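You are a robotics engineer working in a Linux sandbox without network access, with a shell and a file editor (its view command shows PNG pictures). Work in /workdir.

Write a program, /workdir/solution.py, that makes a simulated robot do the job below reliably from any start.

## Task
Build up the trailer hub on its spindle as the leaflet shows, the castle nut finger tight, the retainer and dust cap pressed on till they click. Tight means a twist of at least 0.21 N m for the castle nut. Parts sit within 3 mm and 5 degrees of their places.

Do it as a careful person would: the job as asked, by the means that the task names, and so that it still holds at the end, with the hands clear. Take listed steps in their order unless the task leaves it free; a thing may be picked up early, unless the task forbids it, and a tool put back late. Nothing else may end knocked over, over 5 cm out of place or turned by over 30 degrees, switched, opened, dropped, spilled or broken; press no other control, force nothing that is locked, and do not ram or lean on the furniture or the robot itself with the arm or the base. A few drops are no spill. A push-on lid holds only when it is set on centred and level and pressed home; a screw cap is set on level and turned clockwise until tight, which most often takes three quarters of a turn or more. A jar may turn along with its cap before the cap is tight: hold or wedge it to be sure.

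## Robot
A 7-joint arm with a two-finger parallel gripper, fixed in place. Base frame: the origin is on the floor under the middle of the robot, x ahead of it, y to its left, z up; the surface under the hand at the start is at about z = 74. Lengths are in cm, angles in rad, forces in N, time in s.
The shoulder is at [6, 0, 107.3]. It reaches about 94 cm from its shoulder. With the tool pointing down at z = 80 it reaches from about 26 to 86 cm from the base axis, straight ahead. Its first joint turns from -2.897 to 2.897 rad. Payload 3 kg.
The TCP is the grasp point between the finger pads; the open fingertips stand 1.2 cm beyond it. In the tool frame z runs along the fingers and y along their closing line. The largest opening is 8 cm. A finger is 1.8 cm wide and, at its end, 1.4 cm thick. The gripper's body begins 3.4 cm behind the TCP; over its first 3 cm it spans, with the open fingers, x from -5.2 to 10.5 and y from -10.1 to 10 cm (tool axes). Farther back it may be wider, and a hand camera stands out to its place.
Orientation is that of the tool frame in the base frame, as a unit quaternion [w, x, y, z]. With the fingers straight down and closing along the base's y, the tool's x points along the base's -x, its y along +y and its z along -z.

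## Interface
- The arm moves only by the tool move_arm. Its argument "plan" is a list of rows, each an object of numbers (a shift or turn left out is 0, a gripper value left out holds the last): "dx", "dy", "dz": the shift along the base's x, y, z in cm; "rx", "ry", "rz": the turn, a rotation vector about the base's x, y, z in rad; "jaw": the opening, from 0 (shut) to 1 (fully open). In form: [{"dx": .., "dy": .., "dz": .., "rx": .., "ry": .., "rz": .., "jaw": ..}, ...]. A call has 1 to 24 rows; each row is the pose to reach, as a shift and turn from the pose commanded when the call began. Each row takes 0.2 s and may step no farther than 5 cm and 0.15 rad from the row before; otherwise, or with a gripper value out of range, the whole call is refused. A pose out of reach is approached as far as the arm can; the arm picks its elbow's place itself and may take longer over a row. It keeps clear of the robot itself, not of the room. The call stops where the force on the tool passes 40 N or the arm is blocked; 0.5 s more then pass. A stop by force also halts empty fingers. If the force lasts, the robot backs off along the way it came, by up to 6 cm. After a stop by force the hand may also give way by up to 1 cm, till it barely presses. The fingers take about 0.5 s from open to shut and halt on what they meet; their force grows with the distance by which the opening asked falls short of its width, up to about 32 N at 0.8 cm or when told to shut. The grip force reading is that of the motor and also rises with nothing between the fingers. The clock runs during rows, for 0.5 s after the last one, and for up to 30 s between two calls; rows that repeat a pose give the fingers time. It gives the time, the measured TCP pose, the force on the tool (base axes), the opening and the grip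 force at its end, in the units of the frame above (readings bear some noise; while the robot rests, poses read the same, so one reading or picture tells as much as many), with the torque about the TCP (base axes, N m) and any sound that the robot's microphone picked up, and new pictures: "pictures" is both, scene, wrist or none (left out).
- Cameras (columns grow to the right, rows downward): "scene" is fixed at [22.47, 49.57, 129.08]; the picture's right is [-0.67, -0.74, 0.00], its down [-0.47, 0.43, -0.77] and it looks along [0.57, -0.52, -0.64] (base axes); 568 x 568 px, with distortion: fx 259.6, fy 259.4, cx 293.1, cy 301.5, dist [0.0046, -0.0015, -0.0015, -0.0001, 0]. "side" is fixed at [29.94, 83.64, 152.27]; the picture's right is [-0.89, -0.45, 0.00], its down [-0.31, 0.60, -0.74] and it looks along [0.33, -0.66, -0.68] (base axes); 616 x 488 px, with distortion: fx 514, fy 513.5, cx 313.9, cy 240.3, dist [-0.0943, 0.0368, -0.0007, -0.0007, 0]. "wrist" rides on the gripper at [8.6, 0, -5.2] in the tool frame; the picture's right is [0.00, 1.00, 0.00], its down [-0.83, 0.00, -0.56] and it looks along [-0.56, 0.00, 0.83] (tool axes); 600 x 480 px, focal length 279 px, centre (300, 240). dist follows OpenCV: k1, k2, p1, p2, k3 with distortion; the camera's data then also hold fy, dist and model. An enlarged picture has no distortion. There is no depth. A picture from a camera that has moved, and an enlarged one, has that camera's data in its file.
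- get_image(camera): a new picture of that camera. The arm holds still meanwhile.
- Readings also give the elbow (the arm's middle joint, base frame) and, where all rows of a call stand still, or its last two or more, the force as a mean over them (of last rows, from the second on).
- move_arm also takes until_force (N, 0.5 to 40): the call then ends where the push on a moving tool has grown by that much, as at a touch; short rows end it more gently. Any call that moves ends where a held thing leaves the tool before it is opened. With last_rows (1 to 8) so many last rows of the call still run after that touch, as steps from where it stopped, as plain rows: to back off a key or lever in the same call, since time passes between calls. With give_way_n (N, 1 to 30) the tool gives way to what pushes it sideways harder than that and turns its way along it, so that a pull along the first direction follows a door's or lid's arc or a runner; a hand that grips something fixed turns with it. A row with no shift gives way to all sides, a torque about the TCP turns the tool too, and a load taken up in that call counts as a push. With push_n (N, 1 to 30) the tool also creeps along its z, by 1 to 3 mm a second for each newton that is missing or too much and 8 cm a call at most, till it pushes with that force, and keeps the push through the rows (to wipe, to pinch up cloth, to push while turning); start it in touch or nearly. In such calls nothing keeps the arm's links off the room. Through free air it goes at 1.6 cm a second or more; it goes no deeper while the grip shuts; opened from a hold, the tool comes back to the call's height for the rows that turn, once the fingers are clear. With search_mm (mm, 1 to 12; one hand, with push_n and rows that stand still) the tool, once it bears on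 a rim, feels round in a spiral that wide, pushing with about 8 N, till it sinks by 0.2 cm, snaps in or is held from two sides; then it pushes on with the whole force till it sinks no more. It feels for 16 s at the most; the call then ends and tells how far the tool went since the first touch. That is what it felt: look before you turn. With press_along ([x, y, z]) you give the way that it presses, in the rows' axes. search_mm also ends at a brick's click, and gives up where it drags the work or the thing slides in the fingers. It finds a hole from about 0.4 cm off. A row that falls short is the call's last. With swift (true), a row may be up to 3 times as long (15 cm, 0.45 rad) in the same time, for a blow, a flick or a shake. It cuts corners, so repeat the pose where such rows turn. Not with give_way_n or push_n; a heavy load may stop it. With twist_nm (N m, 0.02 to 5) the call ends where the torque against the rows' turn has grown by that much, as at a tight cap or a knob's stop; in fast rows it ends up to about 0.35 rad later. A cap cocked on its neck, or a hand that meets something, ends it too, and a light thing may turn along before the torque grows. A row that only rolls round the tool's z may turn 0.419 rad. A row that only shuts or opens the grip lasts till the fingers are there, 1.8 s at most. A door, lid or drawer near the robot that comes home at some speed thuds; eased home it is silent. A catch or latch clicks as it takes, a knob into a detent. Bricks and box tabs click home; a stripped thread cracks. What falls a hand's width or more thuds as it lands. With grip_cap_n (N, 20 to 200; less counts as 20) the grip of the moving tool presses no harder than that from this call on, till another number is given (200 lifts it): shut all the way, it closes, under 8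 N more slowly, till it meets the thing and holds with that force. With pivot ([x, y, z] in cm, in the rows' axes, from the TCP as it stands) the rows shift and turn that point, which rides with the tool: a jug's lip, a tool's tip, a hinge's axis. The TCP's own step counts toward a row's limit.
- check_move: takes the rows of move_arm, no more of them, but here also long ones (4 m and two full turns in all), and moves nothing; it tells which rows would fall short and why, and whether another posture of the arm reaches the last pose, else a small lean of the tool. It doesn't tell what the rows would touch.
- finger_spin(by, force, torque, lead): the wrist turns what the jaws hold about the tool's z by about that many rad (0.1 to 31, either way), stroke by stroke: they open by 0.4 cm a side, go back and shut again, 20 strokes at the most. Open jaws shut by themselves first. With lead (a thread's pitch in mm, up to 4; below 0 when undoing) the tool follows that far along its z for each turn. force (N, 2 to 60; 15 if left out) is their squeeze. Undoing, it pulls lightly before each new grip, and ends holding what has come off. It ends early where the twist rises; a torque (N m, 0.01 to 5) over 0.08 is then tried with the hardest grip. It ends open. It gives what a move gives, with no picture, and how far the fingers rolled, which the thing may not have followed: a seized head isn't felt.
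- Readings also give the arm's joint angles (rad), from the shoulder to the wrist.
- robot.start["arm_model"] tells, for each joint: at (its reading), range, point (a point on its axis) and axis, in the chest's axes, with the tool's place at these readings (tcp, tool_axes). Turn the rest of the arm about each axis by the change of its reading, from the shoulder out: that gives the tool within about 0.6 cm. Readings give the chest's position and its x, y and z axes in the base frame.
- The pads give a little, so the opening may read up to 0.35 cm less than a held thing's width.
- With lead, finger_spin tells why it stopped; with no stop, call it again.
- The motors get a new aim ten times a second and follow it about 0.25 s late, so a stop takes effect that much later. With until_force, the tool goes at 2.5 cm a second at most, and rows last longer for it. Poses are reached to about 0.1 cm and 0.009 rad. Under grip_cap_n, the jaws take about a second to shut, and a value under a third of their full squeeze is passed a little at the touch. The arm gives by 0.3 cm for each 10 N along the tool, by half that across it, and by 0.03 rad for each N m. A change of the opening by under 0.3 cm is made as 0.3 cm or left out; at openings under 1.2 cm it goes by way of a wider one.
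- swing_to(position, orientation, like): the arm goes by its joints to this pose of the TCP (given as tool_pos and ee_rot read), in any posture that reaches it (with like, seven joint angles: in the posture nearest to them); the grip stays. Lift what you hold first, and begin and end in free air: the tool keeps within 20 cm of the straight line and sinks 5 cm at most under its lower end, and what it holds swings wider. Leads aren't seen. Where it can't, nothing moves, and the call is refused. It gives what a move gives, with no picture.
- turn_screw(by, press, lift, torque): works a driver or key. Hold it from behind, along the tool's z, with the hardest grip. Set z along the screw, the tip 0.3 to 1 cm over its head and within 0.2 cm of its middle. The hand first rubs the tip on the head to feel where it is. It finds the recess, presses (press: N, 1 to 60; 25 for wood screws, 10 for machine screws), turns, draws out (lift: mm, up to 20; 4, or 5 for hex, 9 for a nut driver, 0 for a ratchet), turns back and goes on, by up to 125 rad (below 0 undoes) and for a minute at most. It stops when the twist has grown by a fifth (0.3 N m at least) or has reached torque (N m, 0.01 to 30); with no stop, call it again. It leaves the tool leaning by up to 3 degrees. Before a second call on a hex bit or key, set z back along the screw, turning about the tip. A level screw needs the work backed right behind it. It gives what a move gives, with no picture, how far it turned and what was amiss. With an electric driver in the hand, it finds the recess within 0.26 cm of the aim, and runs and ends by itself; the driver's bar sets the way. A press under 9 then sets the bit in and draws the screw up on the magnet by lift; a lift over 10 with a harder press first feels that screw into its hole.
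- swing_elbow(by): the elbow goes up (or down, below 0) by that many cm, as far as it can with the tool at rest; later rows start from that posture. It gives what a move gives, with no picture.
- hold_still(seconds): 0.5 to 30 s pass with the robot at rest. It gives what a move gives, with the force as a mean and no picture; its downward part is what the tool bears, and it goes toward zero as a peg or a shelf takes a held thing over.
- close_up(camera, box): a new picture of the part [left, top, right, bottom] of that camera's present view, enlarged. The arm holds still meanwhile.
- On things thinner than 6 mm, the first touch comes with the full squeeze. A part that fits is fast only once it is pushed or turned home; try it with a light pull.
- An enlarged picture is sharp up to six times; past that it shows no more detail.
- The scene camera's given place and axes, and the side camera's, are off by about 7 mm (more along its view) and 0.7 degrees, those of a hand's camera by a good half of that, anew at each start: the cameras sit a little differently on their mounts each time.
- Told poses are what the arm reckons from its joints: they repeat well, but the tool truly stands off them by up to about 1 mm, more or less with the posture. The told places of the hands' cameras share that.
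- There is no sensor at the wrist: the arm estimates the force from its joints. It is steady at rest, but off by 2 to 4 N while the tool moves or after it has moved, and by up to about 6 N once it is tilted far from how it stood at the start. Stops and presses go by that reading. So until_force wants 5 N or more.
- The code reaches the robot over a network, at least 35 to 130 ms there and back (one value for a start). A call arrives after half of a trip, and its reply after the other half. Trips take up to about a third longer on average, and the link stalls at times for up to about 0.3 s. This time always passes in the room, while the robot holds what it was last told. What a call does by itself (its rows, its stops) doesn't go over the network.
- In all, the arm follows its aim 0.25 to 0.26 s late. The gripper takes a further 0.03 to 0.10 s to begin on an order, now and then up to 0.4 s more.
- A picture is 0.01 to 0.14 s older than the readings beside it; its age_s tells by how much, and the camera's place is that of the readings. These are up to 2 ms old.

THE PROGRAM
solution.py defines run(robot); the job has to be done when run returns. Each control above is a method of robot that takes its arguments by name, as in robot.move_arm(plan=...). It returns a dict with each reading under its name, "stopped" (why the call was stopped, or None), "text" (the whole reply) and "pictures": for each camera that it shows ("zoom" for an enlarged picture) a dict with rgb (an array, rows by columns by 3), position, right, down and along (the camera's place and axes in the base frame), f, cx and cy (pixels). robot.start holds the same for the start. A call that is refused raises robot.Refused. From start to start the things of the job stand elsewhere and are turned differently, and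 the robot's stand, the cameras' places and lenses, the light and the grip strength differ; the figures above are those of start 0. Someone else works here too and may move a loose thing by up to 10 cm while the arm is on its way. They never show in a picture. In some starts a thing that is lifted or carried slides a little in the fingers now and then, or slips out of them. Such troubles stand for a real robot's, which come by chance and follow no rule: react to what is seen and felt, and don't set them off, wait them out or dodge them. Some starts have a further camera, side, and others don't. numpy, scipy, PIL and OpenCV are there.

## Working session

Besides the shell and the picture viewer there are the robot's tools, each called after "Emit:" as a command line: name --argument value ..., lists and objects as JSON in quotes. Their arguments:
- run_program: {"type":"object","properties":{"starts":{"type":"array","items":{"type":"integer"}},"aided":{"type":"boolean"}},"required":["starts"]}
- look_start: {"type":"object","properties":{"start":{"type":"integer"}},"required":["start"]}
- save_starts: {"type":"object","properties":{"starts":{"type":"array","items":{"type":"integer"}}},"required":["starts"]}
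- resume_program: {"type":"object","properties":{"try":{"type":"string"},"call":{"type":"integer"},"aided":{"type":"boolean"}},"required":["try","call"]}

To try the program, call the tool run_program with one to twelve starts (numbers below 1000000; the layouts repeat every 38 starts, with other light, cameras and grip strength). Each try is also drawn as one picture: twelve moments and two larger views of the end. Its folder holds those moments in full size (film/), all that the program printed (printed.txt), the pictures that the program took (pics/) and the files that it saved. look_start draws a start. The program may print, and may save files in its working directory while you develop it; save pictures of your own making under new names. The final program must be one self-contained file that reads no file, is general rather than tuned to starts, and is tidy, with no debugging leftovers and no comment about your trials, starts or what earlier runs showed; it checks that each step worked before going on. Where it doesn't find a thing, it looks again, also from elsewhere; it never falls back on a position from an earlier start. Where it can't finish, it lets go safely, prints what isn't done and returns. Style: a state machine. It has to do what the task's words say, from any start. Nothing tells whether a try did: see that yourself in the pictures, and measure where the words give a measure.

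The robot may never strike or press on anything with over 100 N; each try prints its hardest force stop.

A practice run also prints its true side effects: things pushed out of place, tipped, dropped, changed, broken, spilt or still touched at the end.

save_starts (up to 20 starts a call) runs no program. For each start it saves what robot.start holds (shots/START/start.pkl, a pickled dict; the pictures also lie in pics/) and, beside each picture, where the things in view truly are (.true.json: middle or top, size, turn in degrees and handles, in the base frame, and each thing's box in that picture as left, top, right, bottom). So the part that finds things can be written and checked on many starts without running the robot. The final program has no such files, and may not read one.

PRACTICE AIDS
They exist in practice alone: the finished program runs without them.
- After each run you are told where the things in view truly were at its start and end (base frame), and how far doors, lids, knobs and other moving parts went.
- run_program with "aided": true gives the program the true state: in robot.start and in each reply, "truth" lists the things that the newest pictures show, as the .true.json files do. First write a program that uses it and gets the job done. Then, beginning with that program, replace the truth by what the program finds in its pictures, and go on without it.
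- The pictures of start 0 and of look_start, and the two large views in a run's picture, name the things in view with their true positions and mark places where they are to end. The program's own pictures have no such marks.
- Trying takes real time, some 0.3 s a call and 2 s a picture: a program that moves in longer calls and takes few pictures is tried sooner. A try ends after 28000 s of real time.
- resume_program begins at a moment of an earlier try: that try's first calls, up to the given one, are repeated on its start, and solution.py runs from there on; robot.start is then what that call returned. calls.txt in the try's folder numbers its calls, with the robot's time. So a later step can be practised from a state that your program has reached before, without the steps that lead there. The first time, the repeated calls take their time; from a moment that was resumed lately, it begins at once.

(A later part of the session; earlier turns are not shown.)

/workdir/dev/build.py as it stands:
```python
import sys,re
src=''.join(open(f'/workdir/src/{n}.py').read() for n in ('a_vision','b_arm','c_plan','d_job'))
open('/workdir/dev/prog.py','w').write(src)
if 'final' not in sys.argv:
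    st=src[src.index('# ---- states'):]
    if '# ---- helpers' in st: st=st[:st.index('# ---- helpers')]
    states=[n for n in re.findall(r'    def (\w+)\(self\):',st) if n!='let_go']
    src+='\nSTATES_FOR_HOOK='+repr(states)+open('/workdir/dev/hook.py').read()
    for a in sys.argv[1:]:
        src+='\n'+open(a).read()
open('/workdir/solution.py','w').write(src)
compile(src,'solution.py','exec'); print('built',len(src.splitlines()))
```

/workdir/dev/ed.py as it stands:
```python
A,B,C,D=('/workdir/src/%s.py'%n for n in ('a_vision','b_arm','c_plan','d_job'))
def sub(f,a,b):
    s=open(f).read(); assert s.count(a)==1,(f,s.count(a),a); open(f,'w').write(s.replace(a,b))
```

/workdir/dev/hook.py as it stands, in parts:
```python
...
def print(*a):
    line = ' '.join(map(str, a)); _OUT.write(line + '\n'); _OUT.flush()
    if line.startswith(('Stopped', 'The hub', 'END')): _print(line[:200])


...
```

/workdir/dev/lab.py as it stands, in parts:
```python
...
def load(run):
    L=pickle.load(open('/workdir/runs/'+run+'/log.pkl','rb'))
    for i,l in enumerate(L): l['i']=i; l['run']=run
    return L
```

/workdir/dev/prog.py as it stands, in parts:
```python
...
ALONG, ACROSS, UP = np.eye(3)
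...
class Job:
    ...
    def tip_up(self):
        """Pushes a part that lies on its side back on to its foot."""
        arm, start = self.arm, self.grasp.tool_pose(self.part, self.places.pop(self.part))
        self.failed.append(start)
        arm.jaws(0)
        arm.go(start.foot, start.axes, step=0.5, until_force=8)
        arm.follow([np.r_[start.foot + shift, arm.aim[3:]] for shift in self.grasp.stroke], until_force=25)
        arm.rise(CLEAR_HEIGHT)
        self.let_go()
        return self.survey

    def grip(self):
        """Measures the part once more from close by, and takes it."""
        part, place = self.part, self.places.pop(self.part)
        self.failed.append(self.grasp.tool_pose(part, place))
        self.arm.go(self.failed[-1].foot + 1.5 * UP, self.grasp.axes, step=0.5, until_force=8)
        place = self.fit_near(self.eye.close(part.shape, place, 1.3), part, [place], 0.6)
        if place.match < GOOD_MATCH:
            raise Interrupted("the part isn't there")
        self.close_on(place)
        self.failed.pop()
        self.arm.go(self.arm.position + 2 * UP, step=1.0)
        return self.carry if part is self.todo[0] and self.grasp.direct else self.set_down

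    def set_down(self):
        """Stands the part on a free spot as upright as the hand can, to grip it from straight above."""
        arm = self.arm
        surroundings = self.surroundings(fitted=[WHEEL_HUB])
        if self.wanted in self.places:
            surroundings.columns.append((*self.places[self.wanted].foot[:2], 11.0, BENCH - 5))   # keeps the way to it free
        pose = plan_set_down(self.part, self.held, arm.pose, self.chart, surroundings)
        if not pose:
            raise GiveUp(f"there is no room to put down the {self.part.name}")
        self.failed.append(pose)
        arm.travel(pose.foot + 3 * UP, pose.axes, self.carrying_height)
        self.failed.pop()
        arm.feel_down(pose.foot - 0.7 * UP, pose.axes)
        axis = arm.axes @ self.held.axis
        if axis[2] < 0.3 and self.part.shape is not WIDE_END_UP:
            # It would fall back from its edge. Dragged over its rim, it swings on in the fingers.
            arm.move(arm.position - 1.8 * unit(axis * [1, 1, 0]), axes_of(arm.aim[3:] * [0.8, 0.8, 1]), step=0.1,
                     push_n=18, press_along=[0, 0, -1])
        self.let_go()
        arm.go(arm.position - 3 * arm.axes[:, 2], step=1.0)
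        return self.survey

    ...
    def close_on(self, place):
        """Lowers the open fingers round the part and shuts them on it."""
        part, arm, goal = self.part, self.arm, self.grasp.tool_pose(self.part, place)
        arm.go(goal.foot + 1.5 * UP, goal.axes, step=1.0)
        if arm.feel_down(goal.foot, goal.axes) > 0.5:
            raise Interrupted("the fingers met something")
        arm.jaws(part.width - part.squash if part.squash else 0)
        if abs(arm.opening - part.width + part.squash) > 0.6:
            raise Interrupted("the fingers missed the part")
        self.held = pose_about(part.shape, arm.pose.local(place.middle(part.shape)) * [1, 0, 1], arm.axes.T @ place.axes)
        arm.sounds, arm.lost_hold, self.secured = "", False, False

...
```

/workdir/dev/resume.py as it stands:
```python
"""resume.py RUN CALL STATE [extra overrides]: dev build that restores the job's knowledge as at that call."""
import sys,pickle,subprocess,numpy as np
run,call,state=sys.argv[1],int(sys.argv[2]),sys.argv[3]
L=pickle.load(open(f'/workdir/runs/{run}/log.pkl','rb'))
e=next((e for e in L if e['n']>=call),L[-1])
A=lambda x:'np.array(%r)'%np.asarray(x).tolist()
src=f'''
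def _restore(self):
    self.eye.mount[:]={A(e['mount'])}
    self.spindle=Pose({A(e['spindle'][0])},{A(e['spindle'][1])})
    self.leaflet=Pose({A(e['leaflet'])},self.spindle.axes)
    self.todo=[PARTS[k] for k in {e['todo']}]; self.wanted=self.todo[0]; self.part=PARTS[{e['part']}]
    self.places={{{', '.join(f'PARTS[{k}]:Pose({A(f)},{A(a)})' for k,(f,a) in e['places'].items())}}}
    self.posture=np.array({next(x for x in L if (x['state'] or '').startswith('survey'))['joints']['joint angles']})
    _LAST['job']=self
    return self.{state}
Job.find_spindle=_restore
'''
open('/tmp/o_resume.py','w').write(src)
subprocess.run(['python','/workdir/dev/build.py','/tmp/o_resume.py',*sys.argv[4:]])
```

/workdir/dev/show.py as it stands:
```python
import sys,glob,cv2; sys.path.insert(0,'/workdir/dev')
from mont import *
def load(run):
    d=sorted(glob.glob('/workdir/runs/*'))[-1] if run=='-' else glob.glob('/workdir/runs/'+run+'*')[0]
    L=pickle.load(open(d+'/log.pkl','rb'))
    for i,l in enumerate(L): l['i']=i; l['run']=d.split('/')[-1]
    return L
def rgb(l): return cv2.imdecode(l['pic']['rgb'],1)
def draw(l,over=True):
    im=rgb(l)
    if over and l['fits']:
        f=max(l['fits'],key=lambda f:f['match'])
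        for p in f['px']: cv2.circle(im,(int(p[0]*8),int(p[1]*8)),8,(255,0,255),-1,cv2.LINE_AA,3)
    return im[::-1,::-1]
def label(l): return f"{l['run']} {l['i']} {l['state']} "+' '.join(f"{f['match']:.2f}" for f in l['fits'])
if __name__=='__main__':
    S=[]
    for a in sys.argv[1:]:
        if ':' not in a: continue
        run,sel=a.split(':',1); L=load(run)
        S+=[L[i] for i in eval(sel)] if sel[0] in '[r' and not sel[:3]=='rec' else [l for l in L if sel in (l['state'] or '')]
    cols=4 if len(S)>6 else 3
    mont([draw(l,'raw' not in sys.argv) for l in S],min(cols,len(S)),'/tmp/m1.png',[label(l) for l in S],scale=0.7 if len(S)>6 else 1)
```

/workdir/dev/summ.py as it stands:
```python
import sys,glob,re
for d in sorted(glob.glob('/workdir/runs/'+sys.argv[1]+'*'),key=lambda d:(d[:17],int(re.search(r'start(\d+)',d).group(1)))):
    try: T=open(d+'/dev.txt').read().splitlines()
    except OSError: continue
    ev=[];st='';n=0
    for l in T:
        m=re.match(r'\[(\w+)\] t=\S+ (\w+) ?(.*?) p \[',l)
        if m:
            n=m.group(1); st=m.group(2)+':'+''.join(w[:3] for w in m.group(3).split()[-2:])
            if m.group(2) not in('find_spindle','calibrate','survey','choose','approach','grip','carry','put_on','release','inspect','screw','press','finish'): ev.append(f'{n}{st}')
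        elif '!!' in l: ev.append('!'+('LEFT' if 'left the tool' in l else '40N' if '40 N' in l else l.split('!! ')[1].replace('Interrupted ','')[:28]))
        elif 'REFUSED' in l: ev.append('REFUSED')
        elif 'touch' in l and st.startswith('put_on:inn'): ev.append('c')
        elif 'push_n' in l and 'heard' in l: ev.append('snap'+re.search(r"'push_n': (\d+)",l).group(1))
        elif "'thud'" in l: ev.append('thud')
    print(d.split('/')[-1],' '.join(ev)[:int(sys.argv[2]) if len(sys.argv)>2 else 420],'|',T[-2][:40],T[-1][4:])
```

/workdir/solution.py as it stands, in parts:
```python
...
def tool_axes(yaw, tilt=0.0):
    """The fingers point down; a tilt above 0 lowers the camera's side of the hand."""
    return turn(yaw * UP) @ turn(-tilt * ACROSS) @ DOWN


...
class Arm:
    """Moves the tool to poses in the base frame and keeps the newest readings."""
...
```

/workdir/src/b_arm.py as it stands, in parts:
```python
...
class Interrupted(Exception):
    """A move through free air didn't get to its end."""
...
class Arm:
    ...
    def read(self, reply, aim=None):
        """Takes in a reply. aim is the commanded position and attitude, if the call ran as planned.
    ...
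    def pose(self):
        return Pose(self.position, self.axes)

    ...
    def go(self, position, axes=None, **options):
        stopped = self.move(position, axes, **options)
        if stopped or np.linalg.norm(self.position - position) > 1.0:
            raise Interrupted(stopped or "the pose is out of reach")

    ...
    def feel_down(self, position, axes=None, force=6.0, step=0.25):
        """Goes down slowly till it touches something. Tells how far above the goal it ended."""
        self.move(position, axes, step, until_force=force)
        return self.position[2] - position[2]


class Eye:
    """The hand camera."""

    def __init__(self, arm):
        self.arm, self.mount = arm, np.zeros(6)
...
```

View /tmp/m1.png

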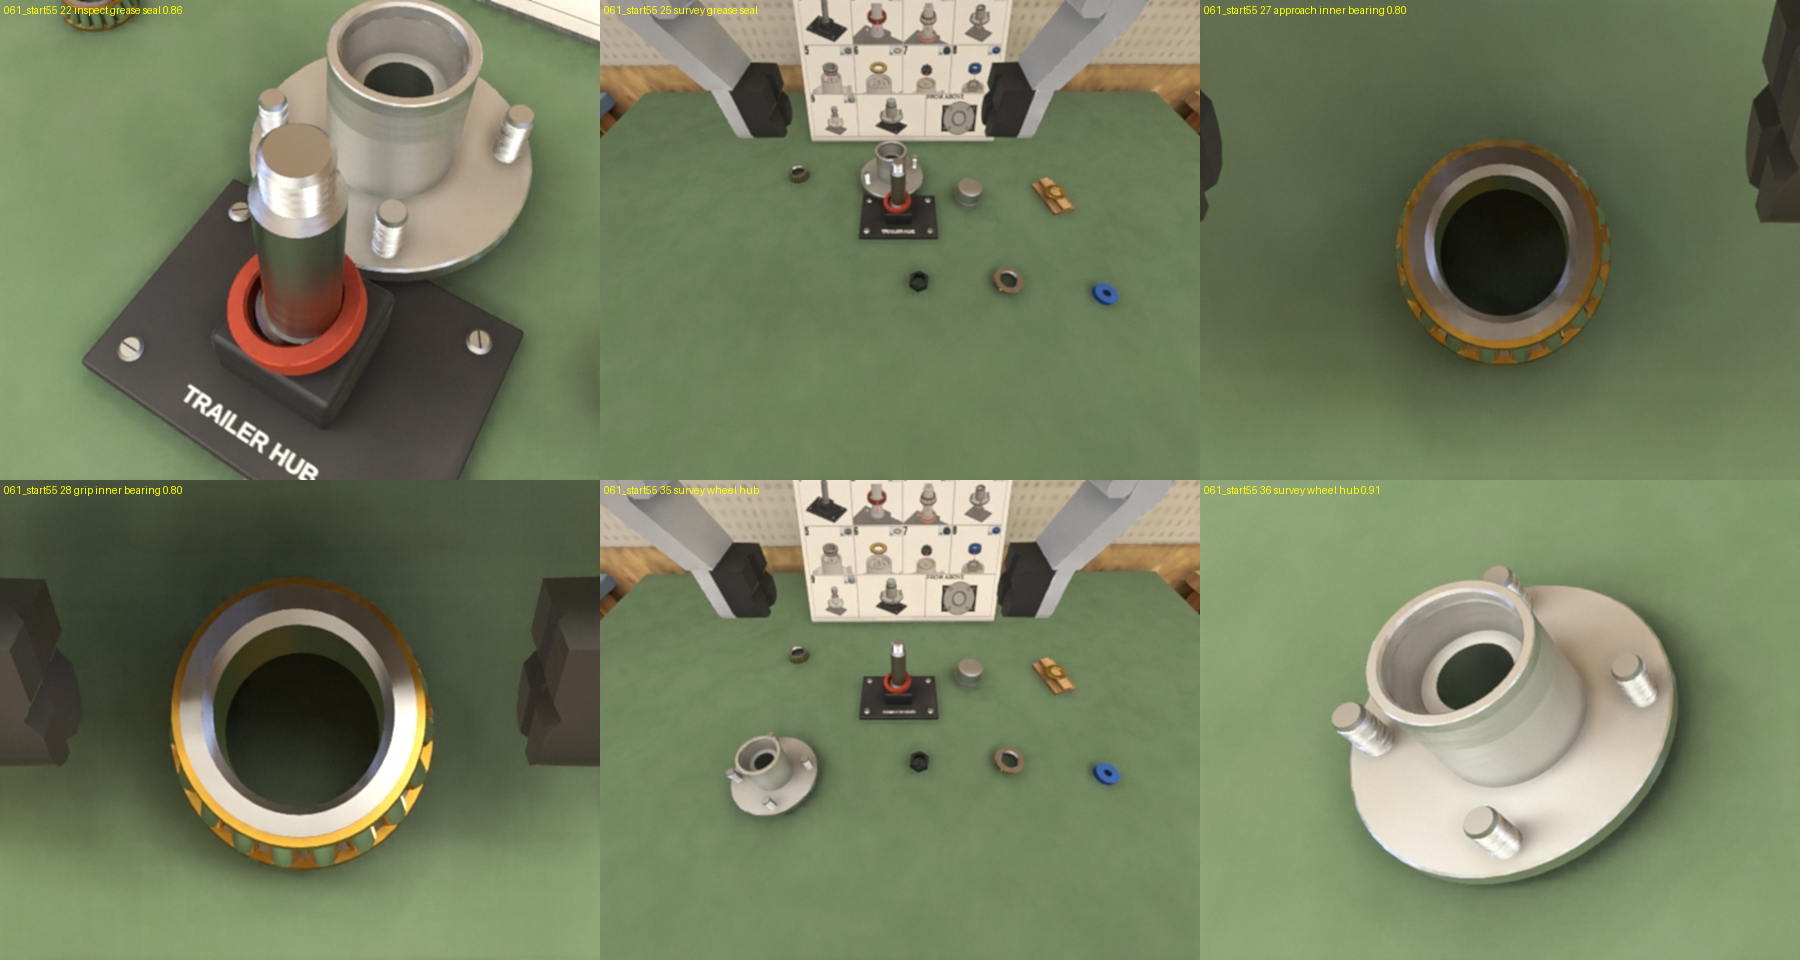

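```bash
cd /workdir && python - <<'E'
import glob,re
for d in sorted(glob.glob('runs/0[4-7]*')):
    try: T=open(d+'/dev.txt').read().splitlines()
    except OSError: continue
    st='';g=''
    for k,l in enumerate(T):
        m=re.match(r'\[(\w+)\] t=\S+ (\w+) ?(.*?) p \[',l)
        if m: st=m.group(2)+':'+m.group(3)
        if 'grasp roll' in l: g=l.strip()
        if ('40 N' in l or 'blocked' in l) and 'move_arm' in l or 'REFUSED' in l: print(d[5:],st,l.strip()[:125],'|',g[6:60])
E
sed -n '/^\[240\]/,/^\[318\]/p' runs/061_start56/dev.txt | cut -c1-175
```

```text
041_start3 grip:castle nut 177 move_arm {'until_force': 6.0} p [79.93, 46.81, 77.29] F [-0.3, 1.5, -0.2] op 4.88 {'row 6: the arm was blocked'} | roll 0.11 tilt 0.50 shift [-0.62 -0.5   0.91] cost 46.
041_start3 grip:castle nut 204 move_arm {'until_force': 8} p [79.87, 47.2, 78.06] F [1.7, -0.6, 0.2] op 4.96 {'row 12: the arm was blocked (forearm on s | roll -2.95 tilt -0.55 shift [-0.58 -0.55  0.91] cost 4
041_start3 grip:castle nut 219 move_arm {'until_force': 6.0} p [80.08, 47.31, 78.0] F [1.4, 0.5, 0.9] op 4.96 {'row 1: the arm was blocked (forearm on s | roll -2.95 tilt -0.55 shift [-0.58 -0.55  0.91] cost 4
041_start3 grip:castle nut 233 move_arm {} p [79.97, 47.23, 77.88] F [-0.2, 1.2, 1.9] op 4.96 {'row 1: the arm was blocked (forearm on something outside | roll -2.95 tilt -0.55 shift [-0.58 -0.55  0.91] cost 5
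041_start3 grip:castle nut 247 move_arm {} p [80.03, 47.33, 77.94] F [0.9, 2.4, 0.4] op 4.96 {'row 1: the arm was blocked (forearm on something outside) | roll -2.95 tilt -0.55 shift [-0.58 -0.55  0.91] cost 6
041_start3 grip:castle nut 261 move_arm {'until_force': 6.0} p [80.22, 47.34, 77.74] F [0.1, 1.3, 1.7] op 4.96 {'row 7: the arm was blocked (forearm on  | roll 0.20 tilt 0.58 shift [-0.58 -0.55  0.91] cost 63.
041_start3 grip:castle nut 274 move_arm {} p [80.1, 47.27, 78.16] F [1.4, -0.4, 0.2] op 4.96 {'row 1: the arm was blocked'} | roll -2.95 tilt -0.55 shift [-0.58 -0.55  0.91] cost 6
042_start43 grip:dust cap 689 move_arm {} p [33.63, 40.1, 78.52] F [-0.1, -0.7, 0.5] op 3.57 {'row 3: the force on the tool passed its limit at 40 N (t | roll -0.00 tilt -0.00 shift [0.  0.  0.8] cost 0.0 dir
052_start43 grip:inner bearing 401 move_arm {'until_force': 6.0} p [33.43, 36.26, 75.45] F [0.8, -2.0, 0.6] op 6.41 {'row 6: the force on the tool passed it | roll -0.79 tilt 0.42 shift [0.   0.   0.51] cost 24.6 
055_start43 recover:nut retainer 469 move_arm {} p [84.41, 14.54, 76.9] F [0.8, -1.6, 0.1] op 5.57 {'row 1: the arm was blocked (forearm on something outside) | roll -1.28 tilt 0.58 shift [-0.36  0.71  0.  ] cost 10
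055_start43 grip:nut retainer 517 move_arm {'until_force': 8} p [84.45, 14.44, 79.34] F [-1.3, -3.4, -0.1] op 5.28 {'row 11: the arm was blocked (forearm o | roll 1.86 tilt -0.78 shift [-0.36  0.71  0.  ] cost 10
055_start53 set_down:outer bearing 213 move_arm {'push_n': 18, 'press_along': [0, 0, -1]} p [47.1, 32.75, 75.49] F [-2.6, 3.0, -0.9] op 1.34 {'row 14: the force | roll -0.52 tilt 0.42 shift [ 0.09 -0.06  0.51] cost 24
055_start53 grip:spindle washer 317 move_arm {'until_force': 6.0} p [43.99, 22.36, 75.22] F [-0.8, 1.0, 0.4] op 5.77 {'row 6: the force on the tool passed it | roll 0.00 tilt -0.00 shift [0.   0.   0.85] cost 0.0 d
061_start55 grip:inner bearing 65 move_arm {} p [73.77, 55.83, 75.49] F [1.9, 0.1, 1.0] op 5.57 {'row 1: the force on the tool passed its limit at 40 N (the | roll 2.62 tilt -0.78 shift [-0.38 -0.06  0.54] cost 7.
061_start56 carry:spindle washer REFUSED swing_to it found no way there; nothing moved | roll 1.57 tilt -0.00 shift [0.   0.   0.85] cost 0.5 d
061_start57 carry:outer bearing REFUSED swing_to it found no way there; nothing moved | roll 1.83 tilt -0.00 shift [0.   0.   1.05] cost 0.5 d
[240] t=413.7 recover spindle washer p [ 49.25 -26.32  92.12] op 0.0 held [-0.01 -0.    0.94] [-0.  0. -1.]
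[242] t=415.7 survey spindle washer p [ 49.18 -26.33  93.05] op 6.12
    fit[74] WASHER [ 47.62 -27.91  74.03] tilt 0.0 m 0.87 err [-0.08  0.19  0.08] true tilt 0
[245] t=417.9 choose spindle washer p [ 38.93  -9.93 109.97] op 6.12
[245] t=417.9 approach spindle washer p [ 38.93  -9.93 109.97] op 6.12
    fit[75] WASHER [ 47.65 -28.07  73.99] tilt 0.0 m 0.88 err [-0.05  0.03  0.04] true tilt 0
    grasp roll 0.00 tilt -0.00 shift [0.   0.   0.85] cost 0.0 direct True
[249] t=424.0 grip spindle washer p [ 47.62 -27.96  82.03] op 5.81
      250 move_arm {'until_force': 8} p [47.65, -28.08, 76.86] F [0.3, -0.2, -0.1] op 5.81 {"row 12: touch; the commanded pose now lies on the row's line, as far
   !! Interrupted stopped in row 12: the force on the tool changed by as much as was asked; the commanded pose now lies on the row's line, as far along as the tool got
[250] t=427.9 recover spindle washer p [ 47.65 -28.08  76.86] op 5.81
[252] t=430.6 survey spindle washer p [ 47.68 -28.07  93.05] op 6.12
    fit[77] WASHER [ 47.62 -27.92  74.02] tilt 0.0 m 0.83 err [-0.08  0.18  0.07] true tilt 0
[255] t=432.8 choose spindle washer p [ 38.95  -9.92 109.99] op 6.12
[255] t=432.8 approach spindle washer p [ 38.95  -9.92 109.99] op 6.12
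    fit[78] WASHER [ 47.63 -28.05  73.98] tilt 0.0 m 0.78 err [-0.07  0.05  0.03] true tilt 0
    grasp roll -0.79 tilt -0.00 shift [0.   0.   0.85] cost 0.3 direct True
[259] t=440.0 grip spindle washer p [ 47.56 -27.88  81.99] op 5.81
    fit[79] WASHER [ 47.68 -28.04  73.94] tilt 0.0 m 0.94 err [-0.02  0.06 -0.01] true tilt 0
      263 move_arm {'until_force': 6.0} p [47.66, -28.06, 76.06] F [1.9, -0.9, -0.2] op 5.81 {"row 4: touch; the commanded pose now lies on the row's line, as far 
   !! Interrupted the fingers met something
[263] t=446.3 recover spindle washer p [ 47.66 -28.06  76.06] op 5.81
[265] t=449.4 survey spindle washer p [ 47.71 -28.01  93.14] op 6.12
    fit[81] WASHER [ 47.61 -27.94  74.02] tilt 0.0 m 0.85 err [-0.09  0.16  0.07] true tilt 0
[268] t=452.4 choose spindle washer p [ 38.96  -9.9  109.96] op 6.12
[268] t=452.4 approach spindle washer p [ 38.96  -9.9  109.96] op 6.12
    fit[82] WASHER [ 47.66 -28.11  73.99] tilt 0.0 m 0.86 err [-0.04 -0.01  0.04] true tilt 0
    grasp roll 0.78 tilt -0.00 shift [0.   0.   0.85] cost 0.3 direct True
[272] t=458.8 grip spindle washer p [ 47.64 -27.9   82.01] op 5.81
      273 move_arm {'until_force': 8} p [47.66, -28.13, 76.85] F [1.0, -1.2, 1.8] op 5.81 {"row 12: touch; the commanded pose now lies on the row's line, as far
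   !! Interrupted stopped in row 12: the force on the tool changed by as much as was asked; the commanded pose now lies on the row's line, as far along as the tool got
[273] t=462.5 recover spindle washer p [ 47.66 -28.13  76.85] op 5.81
[275] t=465.2 survey spindle washer p [ 47.65 -28.02  93.15] op 6.16
    fit[84] WASHER [ 47.63 -27.91  74.03] tilt 0.0 m 0.83 err [-0.07  0.19  0.08] true tilt 0
[278] t=467.5 choose spindle washer p [ 38.97  -9.95 109.97] op 6.16
[278] t=467.5 approach spindle washer p [ 38.97  -9.95 109.97] op 6.16
    fit[85] WASHER [ 47.63 -28.07  73.92] tilt 0.0 m 0.77 err [-0.07  0.03 -0.03] true tilt 0
    grasp roll 1.57 tilt -0.00 shift [0.   0.   0.85] cost 0.5 direct True
[282] t=474.0 grip spindle washer p [ 47.66 -27.93  82.06] op 5.85
    fit[86] WASHER [ 47.6  -28.09  73.86] tilt 0.0 m 0.91 err [-0.1   0.01 -0.09] true tilt 0
      286 move_arm {'until_force': 6.0} p [47.57, -28.08, 75.17] F [0.5, -3.7, 0.7] op 5.85 {"row 7: touch; the commanded pose now lies on the row's line, as far 
[288] t=483.5 carry spindle washer p [ 47.54 -28.1   77.18] op 3.61 held [-0.01  0.    1.31] [-0. -0. -1.]
   REFUSED swing_to it found no way there; nothing moved
    fit[87] WASHER [ 63.   -10.06  90.75] tilt 0.3 m 0.92 err [-0.1  -0.06 -0.2 ] true tilt 0
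[295] t=494.9 put_on spindle washer p [ 62.98 -10.05  92.09] op 3.61 held [-0.02 -0.    1.34] [-0. -0. -1.]
[297] t=499.6 release spindle washer p [ 62.93 -10.02  87.64] op 3.61 held [-0.02 -0.    1.34] [-0. -0. -1.]
[299] t=501.7 inspect spindle washer p [ 62.93 -10.01  87.65] op 6.12
    fit[88] WASHER [ 62.97 -10.01  85.63] tilt 0.3 m 0.93 err [-0.13 -0.02 -0.12] true tilt 0
[302] t=503.9 survey spindle washer p [ 62.95 -10.02  94.12] op 6.12
[305] t=512.0 choose spindle washer p [ 39.09  -9.98 109.95] op 6.12
[305] t=512.0 approach castle nut p [ 39.09  -9.98 109.95] op 6.12
    fit[90] NUT [58.06  9.74 73.94] tilt 0.0 m 0.92 err [ 0.06 -0.06 -0.07] true tilt 0
    grasp roll -0.23 tilt -0.00 shift [0.   0.   0.91] cost 0.1 direct True
[309] t=517.7 grip castle nut p [58.14  9.7  82.83] op 4.9
    fit[91] NUT [58.04  9.73 73.93] tilt 0.0 m 0.92 err [ 0.04 -0.07 -0.08] true tilt 0
      317 move_arm {} p [61.41, -3.75, 92.08] F [2.5, 0.5, -0.8] op 4.41 {'heard': 'thud'}
   !! Interrupted DROP6
[318] t=531.0 recover castle nut p [61.41 -3.76 92.09] op 0.0 held [-0.01 -0.    1.77] [-0.  0. -1.]
```

```bash
cd /workdir && python - <<'E'
import sys; sys.path.insert(0,'dev')
from ed import *
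sub(B,'''        return self.position[2] - position[2]

''','''        return self.position[2] - position[2]

    def lower(self, position, axes, slack=0.5, step=0.25):
        """Tells whether it got down to the pose. The force reading may jump in free air, so it tries twice."""
        return any(self.feel_down(position, axes, force, step) < slack for force in (6, 12))

''')
sub(D,'''        arm.go(start.foot, start.axes, step=0.5, until_force=8)
''','''        if not arm.lower(start.foot, start.axes, step=0.5):
            raise Interrupted("the fingers met something")
''')
sub(D,'''        self.arm.go(self.failed[-1].foot + 1.5 * UP, self.grasp.axes, step=0.5, until_force=8)
''','''        if not self.arm.lower(self.failed[-1].foot + 1.5 * UP, self.grasp.axes, step=0.5):
            raise Interrupted("the hand met something")
''')
sub(D,'''        arm.feel_down(pose.foot - 0.7 * UP, pose.axes)
''','''        arm.lower(pose.foot - 0.7 * UP, pose.axes, slack=1.3)
''')
sub(D,'''        if arm.feel_down(goal.foot, goal.axes) > 0.5:
''','''        if not arm.lower(goal.foot, goal.axes):
''')
E
grep -c swing_to runs/06*/calls.txt runs/05*/calls.txt | grep -v ":0"; python - <<'E'
import sys; sys.path.insert(0,'/workdir/dev')
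from lab import *
for run in ('061_start56','061_start57'):
    L=load(run); last=None
    for l in L:
        if (l['state'] or '').startswith(('carry','survey')) and 'joint angles' in l['joints']:
            q=np.array(l['joints']['joint angles'])
            if last is None or abs(q[2]-last)>0.3: print(run,l['n'],l['state'],q,l['p'])
            last=q[2]
E
```

```text
runs/060_start40/calls.txt:1
runs/061_start41/calls.txt:1
runs/061_start54/calls.txt:3
runs/061_start55/calls.txt:1
runs/061_start56/calls.txt:4
runs/061_start57/calls.txt:6
runs/061_start76/calls.txt:3
runs/052_start43/calls.txt:9
runs/052_start47/calls.txt:3
runs/055_start43/calls.txt:7
runs/055_start51/calls.txt:4
runs/055_start52/calls.txt:7
runs/055_start53/calls.txt:6
runs/056_start40/calls.txt:1
runs/057_start43/calls.txt:3
runs/058_start43/calls.txt:3
runs/059_start43/calls.txt:3
061_start56 19 survey grease seal [ 0.13 -0.72 -0.37  2.61 -0.26  1.22 -0.05] [39.03, -9.96, 109.97]
061_start56 86 survey grease seal [ 0.12 -0.71 -0.35  2.61 -0.24  1.22 -0.06] [39.02, -9.93, 110.01]
061_start56 295 carry spindle washer [ 2.04 -0.49 -2.17  2.08 -0.55  0.85  0.37] [62.98, -10.05, 92.09]
061_start56 305 survey spindle washer [ 0.12 -0.7  -0.36  2.61 -0.24  1.23 -0.07] [39.09, -9.98, 109.95]
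061_start57 19 survey grease seal [ 0.58 -0.82 -0.49  2.63 -0.37  1.29  0.34] [39.03, -0.2, 109.99]
061_start57 50 survey grease seal [ 0.6  -0.3  -0.98  2.17 -0.27  1.16 -0.25] [51.12, -22.1, 110.03]
061_start57 52 survey grease seal [ 0.74 -0.84 -0.03  2.72 -0.03  1.26  0.73] [28.78, 19.42, 110.0]
061_start57 54 survey grease seal [ 0.3  -1.21 -0.75  2.66 -0.69  1.57 -0.02] [28.72, -19.58, 109.99]
061_start57 97 survey grease seal [ 1.46 -0.11 -1.42  2.01 -0.12  1.15  0.08] [61.03, 0.02, 110.03]
061_start57 99 survey grease seal [ 1.42 -0.28 -0.9   2.18 -0.24  1.15  0.63] [50.9, 21.94, 109.99]
061_start57 101 survey grease seal [ 1.02 -0.68 -1.24  2.13 -0.66  1.33  0.04] [51.12, -22.07, 110.01]
061_start57 103 survey grease seal [ 1.06 -0.87 -0.3   2.71 -0.23  1.29  0.93] [28.85, 19.43, 109.98]
061_start57 105 survey grease seal [ 0.55 -1.43 -0.83  2.62 -0.84  1.78  0.17] [28.7, -19.6, 109.98]
061_start57 155 survey grease seal [ 0.54 -0.81 -0.46  2.64 -0.35  1.27  0.31] [39.04, -0.12, 109.91]
061_start57 274 carry inner bearing [ 0.84  0.41 -0.87  2.12  0.43  0.8  -0.29] [63.04, -0.02, 92.12]
061_start57 345 carry outer bearing [ 0.95  0.47 -0.98  2.11  0.53  0.83 -0.36] [63.03, -0.01, 92.12]
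061_start57 354 survey outer bearing [ 0.79 -0.92 -0.65  2.62 -0.51  1.36  0.47] [39.04, -0.16, 109.99]
061_start57 509 carry nut retainer [ 0.84  0.41 -0.87  2.12  0.44  0.8  -0.3 ] [63.03, -0.0, 92.1]
```

```bash
cd /workdir && python dev/resume.py 061_start55 135 survey
```

```text
built 1613
```

Emit:
resume_program --try "061_start55" --call 135 --aided true

```text
start 55: the program ran to its end; ended at 361 s after 63 calls; force stops 1, the hardest at 40 N; side effects: none; picture: runs/075_start55/film.png
truly, at the start (base frame, cm): grease seal middle [44.2, 42.8, 74.4], turned 52.0 degrees; taper bearing middle [74.1, 55.8, 74.7], turned 160.0 degrees; wheel hub middle [72.3, 36.4, 78.0], turned -109.0 degrees; taper bearing middle [49.6, 17.8, 74.8], turned 110.0 degrees; spindle washer middle [67.9, 5.0, 75.7], turned 106.0 degrees; castle nut middle [49.6, 31.8, 74.9], turned -158.0 degrees; nut retainer middle [47.6, 3.2, 74.5], turned -28.0 degrees; dust cap middle [67.9, 21.6, 75.6], turned -107.0 degrees; washer rest middle [67.9, 5.0, 74.8], turned 16.0 degrees
truly, at the end (base frame, cm): grease seal middle [62.9, 35.2, 78.8], turned 37.0 degrees; taper bearing middle [38.1, 34.9, 74.7], turned -46.0 degrees; wheel hub middle [47.1, 53.4, 78.0], turned 147.0 degrees; taper bearing middle [49.6, 17.8, 74.8], turned 110.0 degrees; spindle washer middle [67.9, 5.0, 75.7], turned 106.0 degrees; castle nut middle [49.5, 31.3, 74.9], turned -160.0 degrees; nut retainer middle [47.6, 3.2, 74.5], turned -28.0 degrees; dust cap middle [67.9, 21.6, 75.6], turned -107.0 degrees
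Stopped: the inner bearing couldn't be fitted. Not fitted: inner bearing, wheel hub, outer bearing, spindle washer, castle nut, nut retainer, dust cap.
END t 360.6 calls 63 pictures 6 cpu 112
```

```bash
cd /workdir; python dev/summ.py 075 1500; sed -n 1,60p runs/075_start55/dev.txt | cut -c1-170
```

```text
075_start55 15set_down:innbea !the pose is out of reach 24recover:innbea !the pose is out of reach 26recover:innbea !the pose is out of reach 28recover:innbea !the pose is out of reach 30recover:innbea !the pose is out of reach 32recover:innbea !the pose is out of reach 34recover:innbea !the pose is out of reach 36recover:innbea !the pose is out of reach 38recover:innbea !the pose is out of reach 40recover:innbea !the pose is out of reach 42recover:innbea !the pose is out of reach 44recover:innbea !the pose is out of reach 46recover:innbea !the pose is out of reach 48recover:innbea !the pose is out of reach 50recover:innbea !the pose is out of reach 52recover:innbea !the pose is out of reach 54recover:innbea !the pose is out of reach 56recover:innbea !the pose is out of reach 58recover:innbea !the pose is out of reach 60recover:innbea !the pose is out of reach | Stopped: the inner bearing couldn't be f t 360.6 calls 63 pictures 6 cpu 112
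[1] t=None survey inner bearing p [52.58 34.87 93.16] op 6.7
    fit[2] NARROW_END_UP [50.21 33.44 74.03] tilt 0.0 m 0.18 err [ 0.51  0.14 -1.12] true tilt 34
    fit[3] NARROW_END_UP [50.24 33.44 74.03] tilt 0.0 m 0.15 err [ 0.54  0.14 -1.12] true tilt 34
    fallen[3] NARROW_END_UP [49.89 33.13 74.77] tilt 20.1 m 0.30 err [ 0.17  0.09 -0.43] true tilt 34
    fallen[3] NARROW_END_UP [49.54 32.9  75.38] tilt 34.5 m 0.87 err [-0.11  0.02  0.1 ] true tilt 34
    leaflet [22. -0.  0.]
[5] t=232.9 choose inner bearing p [ 38.99  35.12 109.99] op 6.7
[5] t=232.9 approach inner bearing p [ 38.99  35.12 109.99] op 6.7
    fit[4] NARROW_END_UP [49.86 33.4  73.92] tilt 0.0 m 0.37 err [ 0.16  0.1  -1.23] true tilt 34
    fallen[4] NARROW_END_UP [49.78 33.53 76.08] tilt 105.2 m 0.54 err [ 0.01 -0.49 -0.02] true tilt 34
    fallen[4] NARROW_END_UP [49.63 32.89 75.19] tilt 34.5 m 0.94 err [-0.01  0.01 -0.1 ] true tilt 34
    grasp roll 0.78 tilt -0.00 shift [0. 0. 0.] cost 3.6 direct False
[9] t=269.9 grip inner bearing p [49.59 33.33 83.03] op 6.4
    fit[5] NARROW_END_UP [49.63 32.9  75.15] tilt 34.5 m 0.84 err [-0.01  0.02 -0.13] true tilt 34
[15] t=309.0 set_down inner bearing p [49.75 33.24 77.74] op 4.3 held [ 0.45 -0.    0.62] [-0.57  0.   -0.82]
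      19 move_arm {'until_force': 6} p [38.07, 34.86, 75.49] F [-0.8, -0.5, 2.0] op 4.29 {"row 14: touch; the commanded pose now lies on the row's line, as far
[22] t=323.9 survey inner bearing p [36.71 34.4  78.11] op 6.69
      24 move_arm {} p [37.27, 34.67, 98.16] F [0.4, 1.2, 1.8] op 6.69 {'out of reach, approached as far as the arm can': "row 2 (row 2: the 
   !! Interrupted the pose is out of reach
[24] t=328.1 recover inner bearing p [37.27 34.67 98.16] op 6.69
[25] t=329.0 survey inner bearing p [37.32 34.66 98.17] op 6.69
      26 move_arm {} p [37.35, 34.59, 98.31] F [0.1, 1.2, 1.5] op 6.69 {'out of reach, approached as far as the arm can': "row 1 (row 1: the 
   !! Interrupted the pose is out of reach
[26] t=329.8 recover inner bearing p [37.35 34.59 98.31] op 6.69
[27] t=330.6 survey inner bearing p [37.36 34.59 98.31] op 6.69
      28 move_arm {} p [37.4, 34.62, 98.44] F [0.2, 0.3, 0.1] op 6.69 {'out of reach, approached as far as the arm can': "row 1 (row 1: the 
   !! Interrupted the pose is out of reach
[28] t=331.5 recover inner bearing p [37.4  34.62 98.44] op 6.69
[29] t=332.3 survey inner bearing p [37.4  34.62 98.44] op 6.69
      30 move_arm {} p [37.38, 34.62, 98.6] F [1.1, 1.3, 0.5] op 6.69 {'out of reach, approached as far as the arm can': "row 1 (row 1: the 
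   !! Interrupted the pose is out of reach
[30] t=333.2 recover inner bearing p [37.38 34.62 98.6 ] op 6.69
[31] t=334.0 survey inner bearing p [37.39 34.62 98.6 ] op 6.69
      32 move_arm {} p [37.46, 34.65, 98.82] F [0.4, 0.8, 0.8] op 6.69 {'out of reach, approached as far as the arm can': "row 1 (row 1: the 
   !! Interrupted the pose is out of reach
[32] t=334.8 recover inner bearing p [37.46 34.65 98.82] op 6.69
[33] t=335.6 survey inner bearing p [37.44 34.63 98.82] op 6.69
      34 move_arm {} p [37.44, 34.63, 98.82] F [0.2, 1.3, 0.8] op 6.69 {'out of reach, approached as far as the arm can': "row 1 (row 1: the 
   !! Interrupted the pose is out of reach
[34] t=336.5 recover inner bearing p [37.44 34.63 98.82] op 6.69
[35] t=337.3 survey inner bearing p [37.44 34.63 98.82] op 6.69
      36 move_arm {} p [37.44, 34.63, 98.82] F [0.2, 1.2, 0.8] op 6.69 {'out of reach, approached as far as the arm can': "row 1 (row 1: the 
   !! Interrupted the pose is out of reach
[36] t=338.1 recover inner bearing p [37.44 34.63 98.82] op 6.69
[37] t=339.0 survey inner bearing p [37.44 34.63 98.82] op 6.69
      38 move_arm {} p [37.44, 34.63, 98.82] F [0.4, 1.2, 1.1] op 6.69 {'out of reach, approached as far as the arm can': "row 1 (row 1: the 
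   !! Interrupted the pose is out of reach
[38] t=339.8 recover inner bearing p [37.44 34.63 98.82] op 6.69
[39] t=340.6 survey inner bearing p [37.44 34.63 98.82] op 6.69
      40 move_arm {} p [37.44, 34.63, 98.82] F [0.2, 1.0, 0.9] op 6.69 {'out of reach, approached as far as the arm can': "row 1 (row 1: the 
   !! Interrupted the pose is out of reach
[40] t=341.5 recover inner bearing p [37.44 34.63 98.82] op 6.69
[41] t=342.3 survey inner bearing p [37.44 34.63 98.82] op 6.69
      42 move_arm {} p [37.44, 34.63, 98.82] F [0.3, 1.2, 1.0] op 6.69 {'out of reach, approached as far as the arm can': "row 1 (row 1: the 
   !! Interrupted the pose is out of reach
[42] t=343.1 recover inner bearing p [37.44 34.63 98.82] op 6.69
[43] t=343.9 survey inner bearing p [37.44 34.63 98.82] op 6.69
      44 move_arm {} p [37.44, 34.63, 98.82] F [0.4, 1.1, 1.2] op 6.69 {'out of reach, approached as far as the arm can': "row 1 (row 1: the 
   !! Interrupted the pose is out of reach
[44] t=344.8 recover inner bearing p [37.44 34.63 98.82] op 6.69
```

```bash
cd /workdir && cat > /tmp/x.py <<'E'
def run(robot):
    a=Arm(robot); print(robot.start['text'][:700]); print('aim',a.aim,'joints',a.joints)
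    print([ (j['range']) for j in robot.start['arm_model']['joints']] if 'arm_model' in robot.start and 'joints' in robot.start['arm_model'] else list(robot.start))
    goal=np.r_[39,35,110,0,0,a.aim[5]]
    r=robot.move_arm(plan=[{'dz':3.0}]); print(r['text'][:600])
E
python dev/build.py final && cat /tmp/x.py >> solution.py
```

```text
built 1477
```

Emit:
resume_program --try "075_start55" --call 24

```text
start 55: the program ran to its end; ended at 39 s after 1 calls; force stops 0; side effects: none; picture: runs/076_start55/film.png
truly, at the start (base frame, cm): grease seal middle [44.2, 42.8, 74.4], turned 52.0 degrees; taper bearing middle [74.1, 55.8, 74.7], turned 160.0 degrees; wheel hub middle [72.3, 36.4, 78.0], turned -109.0 degrees; taper bearing middle [49.6, 17.8, 74.8], turned 110.0 degrees; spindle washer middle [67.9, 5.0, 75.7], turned 106.0 degrees; castle nut middle [49.6, 31.8, 74.9], turned -158.0 degrees; nut retainer middle [47.6, 3.2, 74.5], turned -28.0 degrees; dust cap middle [67.9, 21.6, 75.6], turned -107.0 degrees; washer rest middle [67.9, 5.0, 74.8], turned 16.0 degrees
truly, at the end (base frame, cm): grease seal middle [44.2, 42.8, 74.4], turned 52.0 degrees; taper bearing middle [74.1, 55.8, 74.7], turned 160.0 degrees; wheel hub middle [72.3, 36.4, 78.0], turned -109.0 degrees; taper bearing middle [49.6, 17.8, 74.8], turned 110.0 degrees; spindle washer middle [67.9, 5.0, 75.7], turned 106.0 degrees; castle nut middle [49.6, 31.8, 74.9], turned -158.0 degrees; nut retainer middle [47.6, 3.2, 74.5], turned -28.0 degrees; dust cap middle [67.9, 21.6, 75.6], turned -107.0 degrees
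6.00 times; it has an f, cx and cy of its own
aim [ 3.90000000e+01  3.50600000e+01  1.10000000e+02  1.99999667e-03
 -3.99999333e-03  0.00000000e+00] joints [ 0.606 -0.227  0.199  2.243  0.047  1.117  0.778]
['stopped', 'text', 'time', 'tool_pos', 'ee_rot', 'force', 'wrist_torque', 'opening', 'gripper_force', 'joint angles', 'elbow', 'chest position', 'chest axes', '6.00 times; it has an f, cx and cy of its own', 'pictures', 'arm_model']
time: 38.7
tool_pos: [38.95, 35.06, 113.01]
ee_rot: [0.003, 0.0, 1.0, 0.001]
force: [-0.4, -0.1, 0.6]
wrist_torque: [-0.02, 0.04, 0.09]
opening: 8.0
gripper_force: 0.1
joint angles: [0.602, -0.248, 0.197, 2.185, 0.049, 1.194, 0.775]
elbow: [5.19, 1.4, 139.91]
joints allow a turn about the tool's z of: [1.396, -4.538]
chest position: [0.02, -0.01, 107.3]
chest axes: [[1.0, 0.0, 0.0], [0.0, 1.0, 0.0], [0.0, 0.0, 1.0]]
```

```bash
cd /workdir && sed -n '156,162p' runs/075_start55/calls.txt; cat > /tmp/x.py <<'E'
def run(robot):
    np.set_printoptions(precision=2,suppress=True)
    a=Arm(robot); print(robot.start['text'][:800]); print('aim',a.aim)
    print(str(robot.start['arm_model'])[:1200])
E
python dev/build.py final && cat /tmp/x.py >> solution.py
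```

```text
156 322.7 s move_arm
157 323.9 s move_arm
158 325.9 s move_arm
159 328.1 s move_arm
160 329.0 s move_arm
161 329.8 s move_arm
162 330.6 s move_arm
built 1477
```

Emit:
resume_program --try "075_start55" --call 159

```text
start 55: the program ran to its end; ended at 327 s after 0 calls; force stops 0; side effects: none; picture: runs/077_start55/film.png
truly, at the start (base frame, cm): grease seal middle [44.2, 42.8, 74.4], turned 52.0 degrees; taper bearing middle [74.1, 55.8, 74.7], turned 160.0 degrees; wheel hub middle [72.3, 36.4, 78.0], turned -109.0 degrees; taper bearing middle [49.6, 17.8, 74.8], turned 110.0 degrees; spindle washer middle [67.9, 5.0, 75.7], turned 106.0 degrees; castle nut middle [49.6, 31.8, 74.9], turned -158.0 degrees; nut retainer middle [47.6, 3.2, 74.5], turned -28.0 degrees; dust cap middle [67.9, 21.6, 75.6], turned -107.0 degrees; washer rest middle [67.9, 5.0, 74.8], turned 16.0 degrees
truly, at the end (base frame, cm): grease seal middle [62.9, 35.2, 78.8], turned 37.0 degrees; taper bearing middle [38.0, 34.8, 74.7], turned -48.0 degrees; wheel hub middle [47.1, 53.4, 78.0], turned 147.0 degrees; taper bearing middle [49.6, 17.8, 74.8], turned 110.0 degrees; spindle washer middle [67.9, 5.0, 75.7], turned 106.0 degrees; castle nut middle [49.5, 31.3, 74.9], turned -160.0 degrees; nut retainer middle [47.6, 3.2, 74.5], turned -28.0 degrees; dust cap middle [67.9, 21.6, 75.6], turned -107.0 degrees
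time: 327.1
tool_pos: [37.34, 34.59, 98.12]
ee_rot: [0.172, -0.105, 0.979, 0.033]
force: [0.9, 1.3, 0.6]
wrist_torque: [-0.03, 0.08, 0.04]
opening: 6.7
gripper_force: 0.0
joint angles: [2.855, 0.522, -1.894, 2.63, 0.621, 0.476, 0.246]
elbow: [-4.7, 11.29, 136.0]
out of reach, approached as far as the arm can: row 2 (row 2: the arm would meet the robot's body; short by 0.6 cm and 0.017 rad)
joints allow a turn about the tool's z of: [0.0, -3.84]
chest position: [0.01, -0.02, 107.3]
chest axes: [[1.0, 0.0, 0.0001], [0.0, 1.0, 0.0001], [-0.0001, -0.0001, 1.0]]
stops so far: 1, the hardest at 40 N
aim [37.34 34.59 98.12  0.1  -0.34  0.21]
{'at': [0.40509, -0.41242, 0.01553, 2.40751, 0.00681, 1.14703, 0.41609], 'range': [[-2.86234, 2.86234], [-1.72788, 1.72788], [-2.86234, 2.86234], [0.10472, 3.03687], [-2.86234, 2.86234], [-0.57596, 3.12414], [-3.64774, 2.07694]], 'point': [[6.0, 0.0, 0.0], [6.0, 0.0, 0.0], [-5.64, -4.99, 28.95], [1.25, -1.9, 32.26], [36.34, 13.69, 23.97], [36.34, 13.69, 23.97], [44.38, 17.25, 13.26]], 'axis': [[0.0, 0.0, 1.0], [-0.3942, 0.919, 0.0], [-0.3684, -0.158, 0.9161], [-0.4072, 0.9133, -0.0062], [0.8334, 0.3688, -0.4117], [-0.4047, 0.9145, 0.0], [-0.0005, -0.0002, -1.0]], 'slides': [False, False, False, False, False, False, False], 'tcp': [44.37, 17.25, 3.26], 'tool_axes': [[-1.0, -0.0006, 0.0005], [-0.0006, 1.0, -0.0002], [-0.0005, -0.0002, -1.0]]}
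```

```bash
cd /workdir && cat > /tmp/x.py <<'E'
def run(robot):
    np.set_printoptions(precision=2,suppress=True)
    a=Arm(robot); home=np.array([39,35,110.]); like=[0.606,-0.227,0.199,2.243,0.047,1.117,0.778]
    def say(n,r=None): print(n,a.position,a.aim[3:],a.joints,r and r.get('elbow'),r and [v[:90] for k,v in r.items() if 'reach' in k])
    q=np.roll(Rotation.from_matrix(tool_axes(0)).as_quat(),1).tolist()
    for name,row in (('level',dict(rx=-0.1,ry=0.34)),('out',dict(dx=8,dy=8)),('out level up',dict(dx=8,dy=8,dz=10,rx=-0.1,ry=0.34)),('level up',dict(dz=10,rx=-0.1,ry=0.34))):
        print(name,robot.check_move(plan=[row])['text'][:200].replace('\n',' '))
    try: r=a.read(robot.swing_to(position=home.tolist(),orientation=q,like=like)); say('swing like',r); return
    except robot.Refused as e: print('refused',e)
    r=a.read(robot.swing_elbow(by=30)); say('elbow',r)
    try: r=a.read(robot.swing_to(position=home.tolist(),orientation=q)); say('swing any',r)
    except robot.Refused as e: print('refused',e)
E
python dev/build.py final && cat /tmp/x.py >> solution.py
```

```text
built 1477
```

Emit:
resume_program --try "075_start55" --call 159

```text
start 55: the program ran to its end; ended at 332 s after 5 calls; force stops 0; side effects: none; picture: runs/078_start55/film.png
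truly, at the start (base frame, cm): grease seal middle [44.2, 42.8, 74.4], turned 52.0 degrees; taper bearing middle [74.1, 55.8, 74.7], turned 160.0 degrees; wheel hub middle [72.3, 36.4, 78.0], turned -109.0 degrees; taper bearing middle [49.6, 17.8, 74.8], turned 110.0 degrees; spindle washer middle [67.9, 5.0, 75.7], turned 106.0 degrees; castle nut middle [49.6, 31.8, 74.9], turned -158.0 degrees; nut retainer middle [47.6, 3.2, 74.5], turned -28.0 degrees; dust cap middle [67.9, 21.6, 75.6], turned -107.0 degrees; washer rest middle [67.9, 5.0, 74.8], turned 16.0 degrees
truly, at the end (base frame, cm): grease seal middle [62.9, 35.2, 78.8], turned 37.0 degrees; taper bearing middle [38.0, 34.8, 74.7], turned -48.0 degrees; wheel hub middle [47.1, 53.4, 78.0], turned 147.0 degrees; taper bearing middle [49.6, 17.8, 74.8], turned 110.0 degrees; spindle washer middle [67.9, 5.0, 75.7], turned 106.0 degrees; castle nut middle [49.5, 31.3, 74.9], turned -160.0 degrees; nut retainer middle [47.6, 3.2, 74.5], turned -28.0 degrees; dust cap middle [67.9, 21.6, 75.6], turned -107.0 degrees
level every row is in reach
out every row is in reach
out level up every row is in reach
level up would fall short: row 1 (row 1: the arm would meet the robot's body; short by 9.9 cm and 0.349 rad; another posture of the arm reaches the last pose)
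swing like [ 38.97  34.99 110.02] [ 0.01 -0.    0.  ] [ 0.6  -0.23  0.2   2.24  0.05  1.12  0.77] [5.69, 1.8, 139.89] []
```

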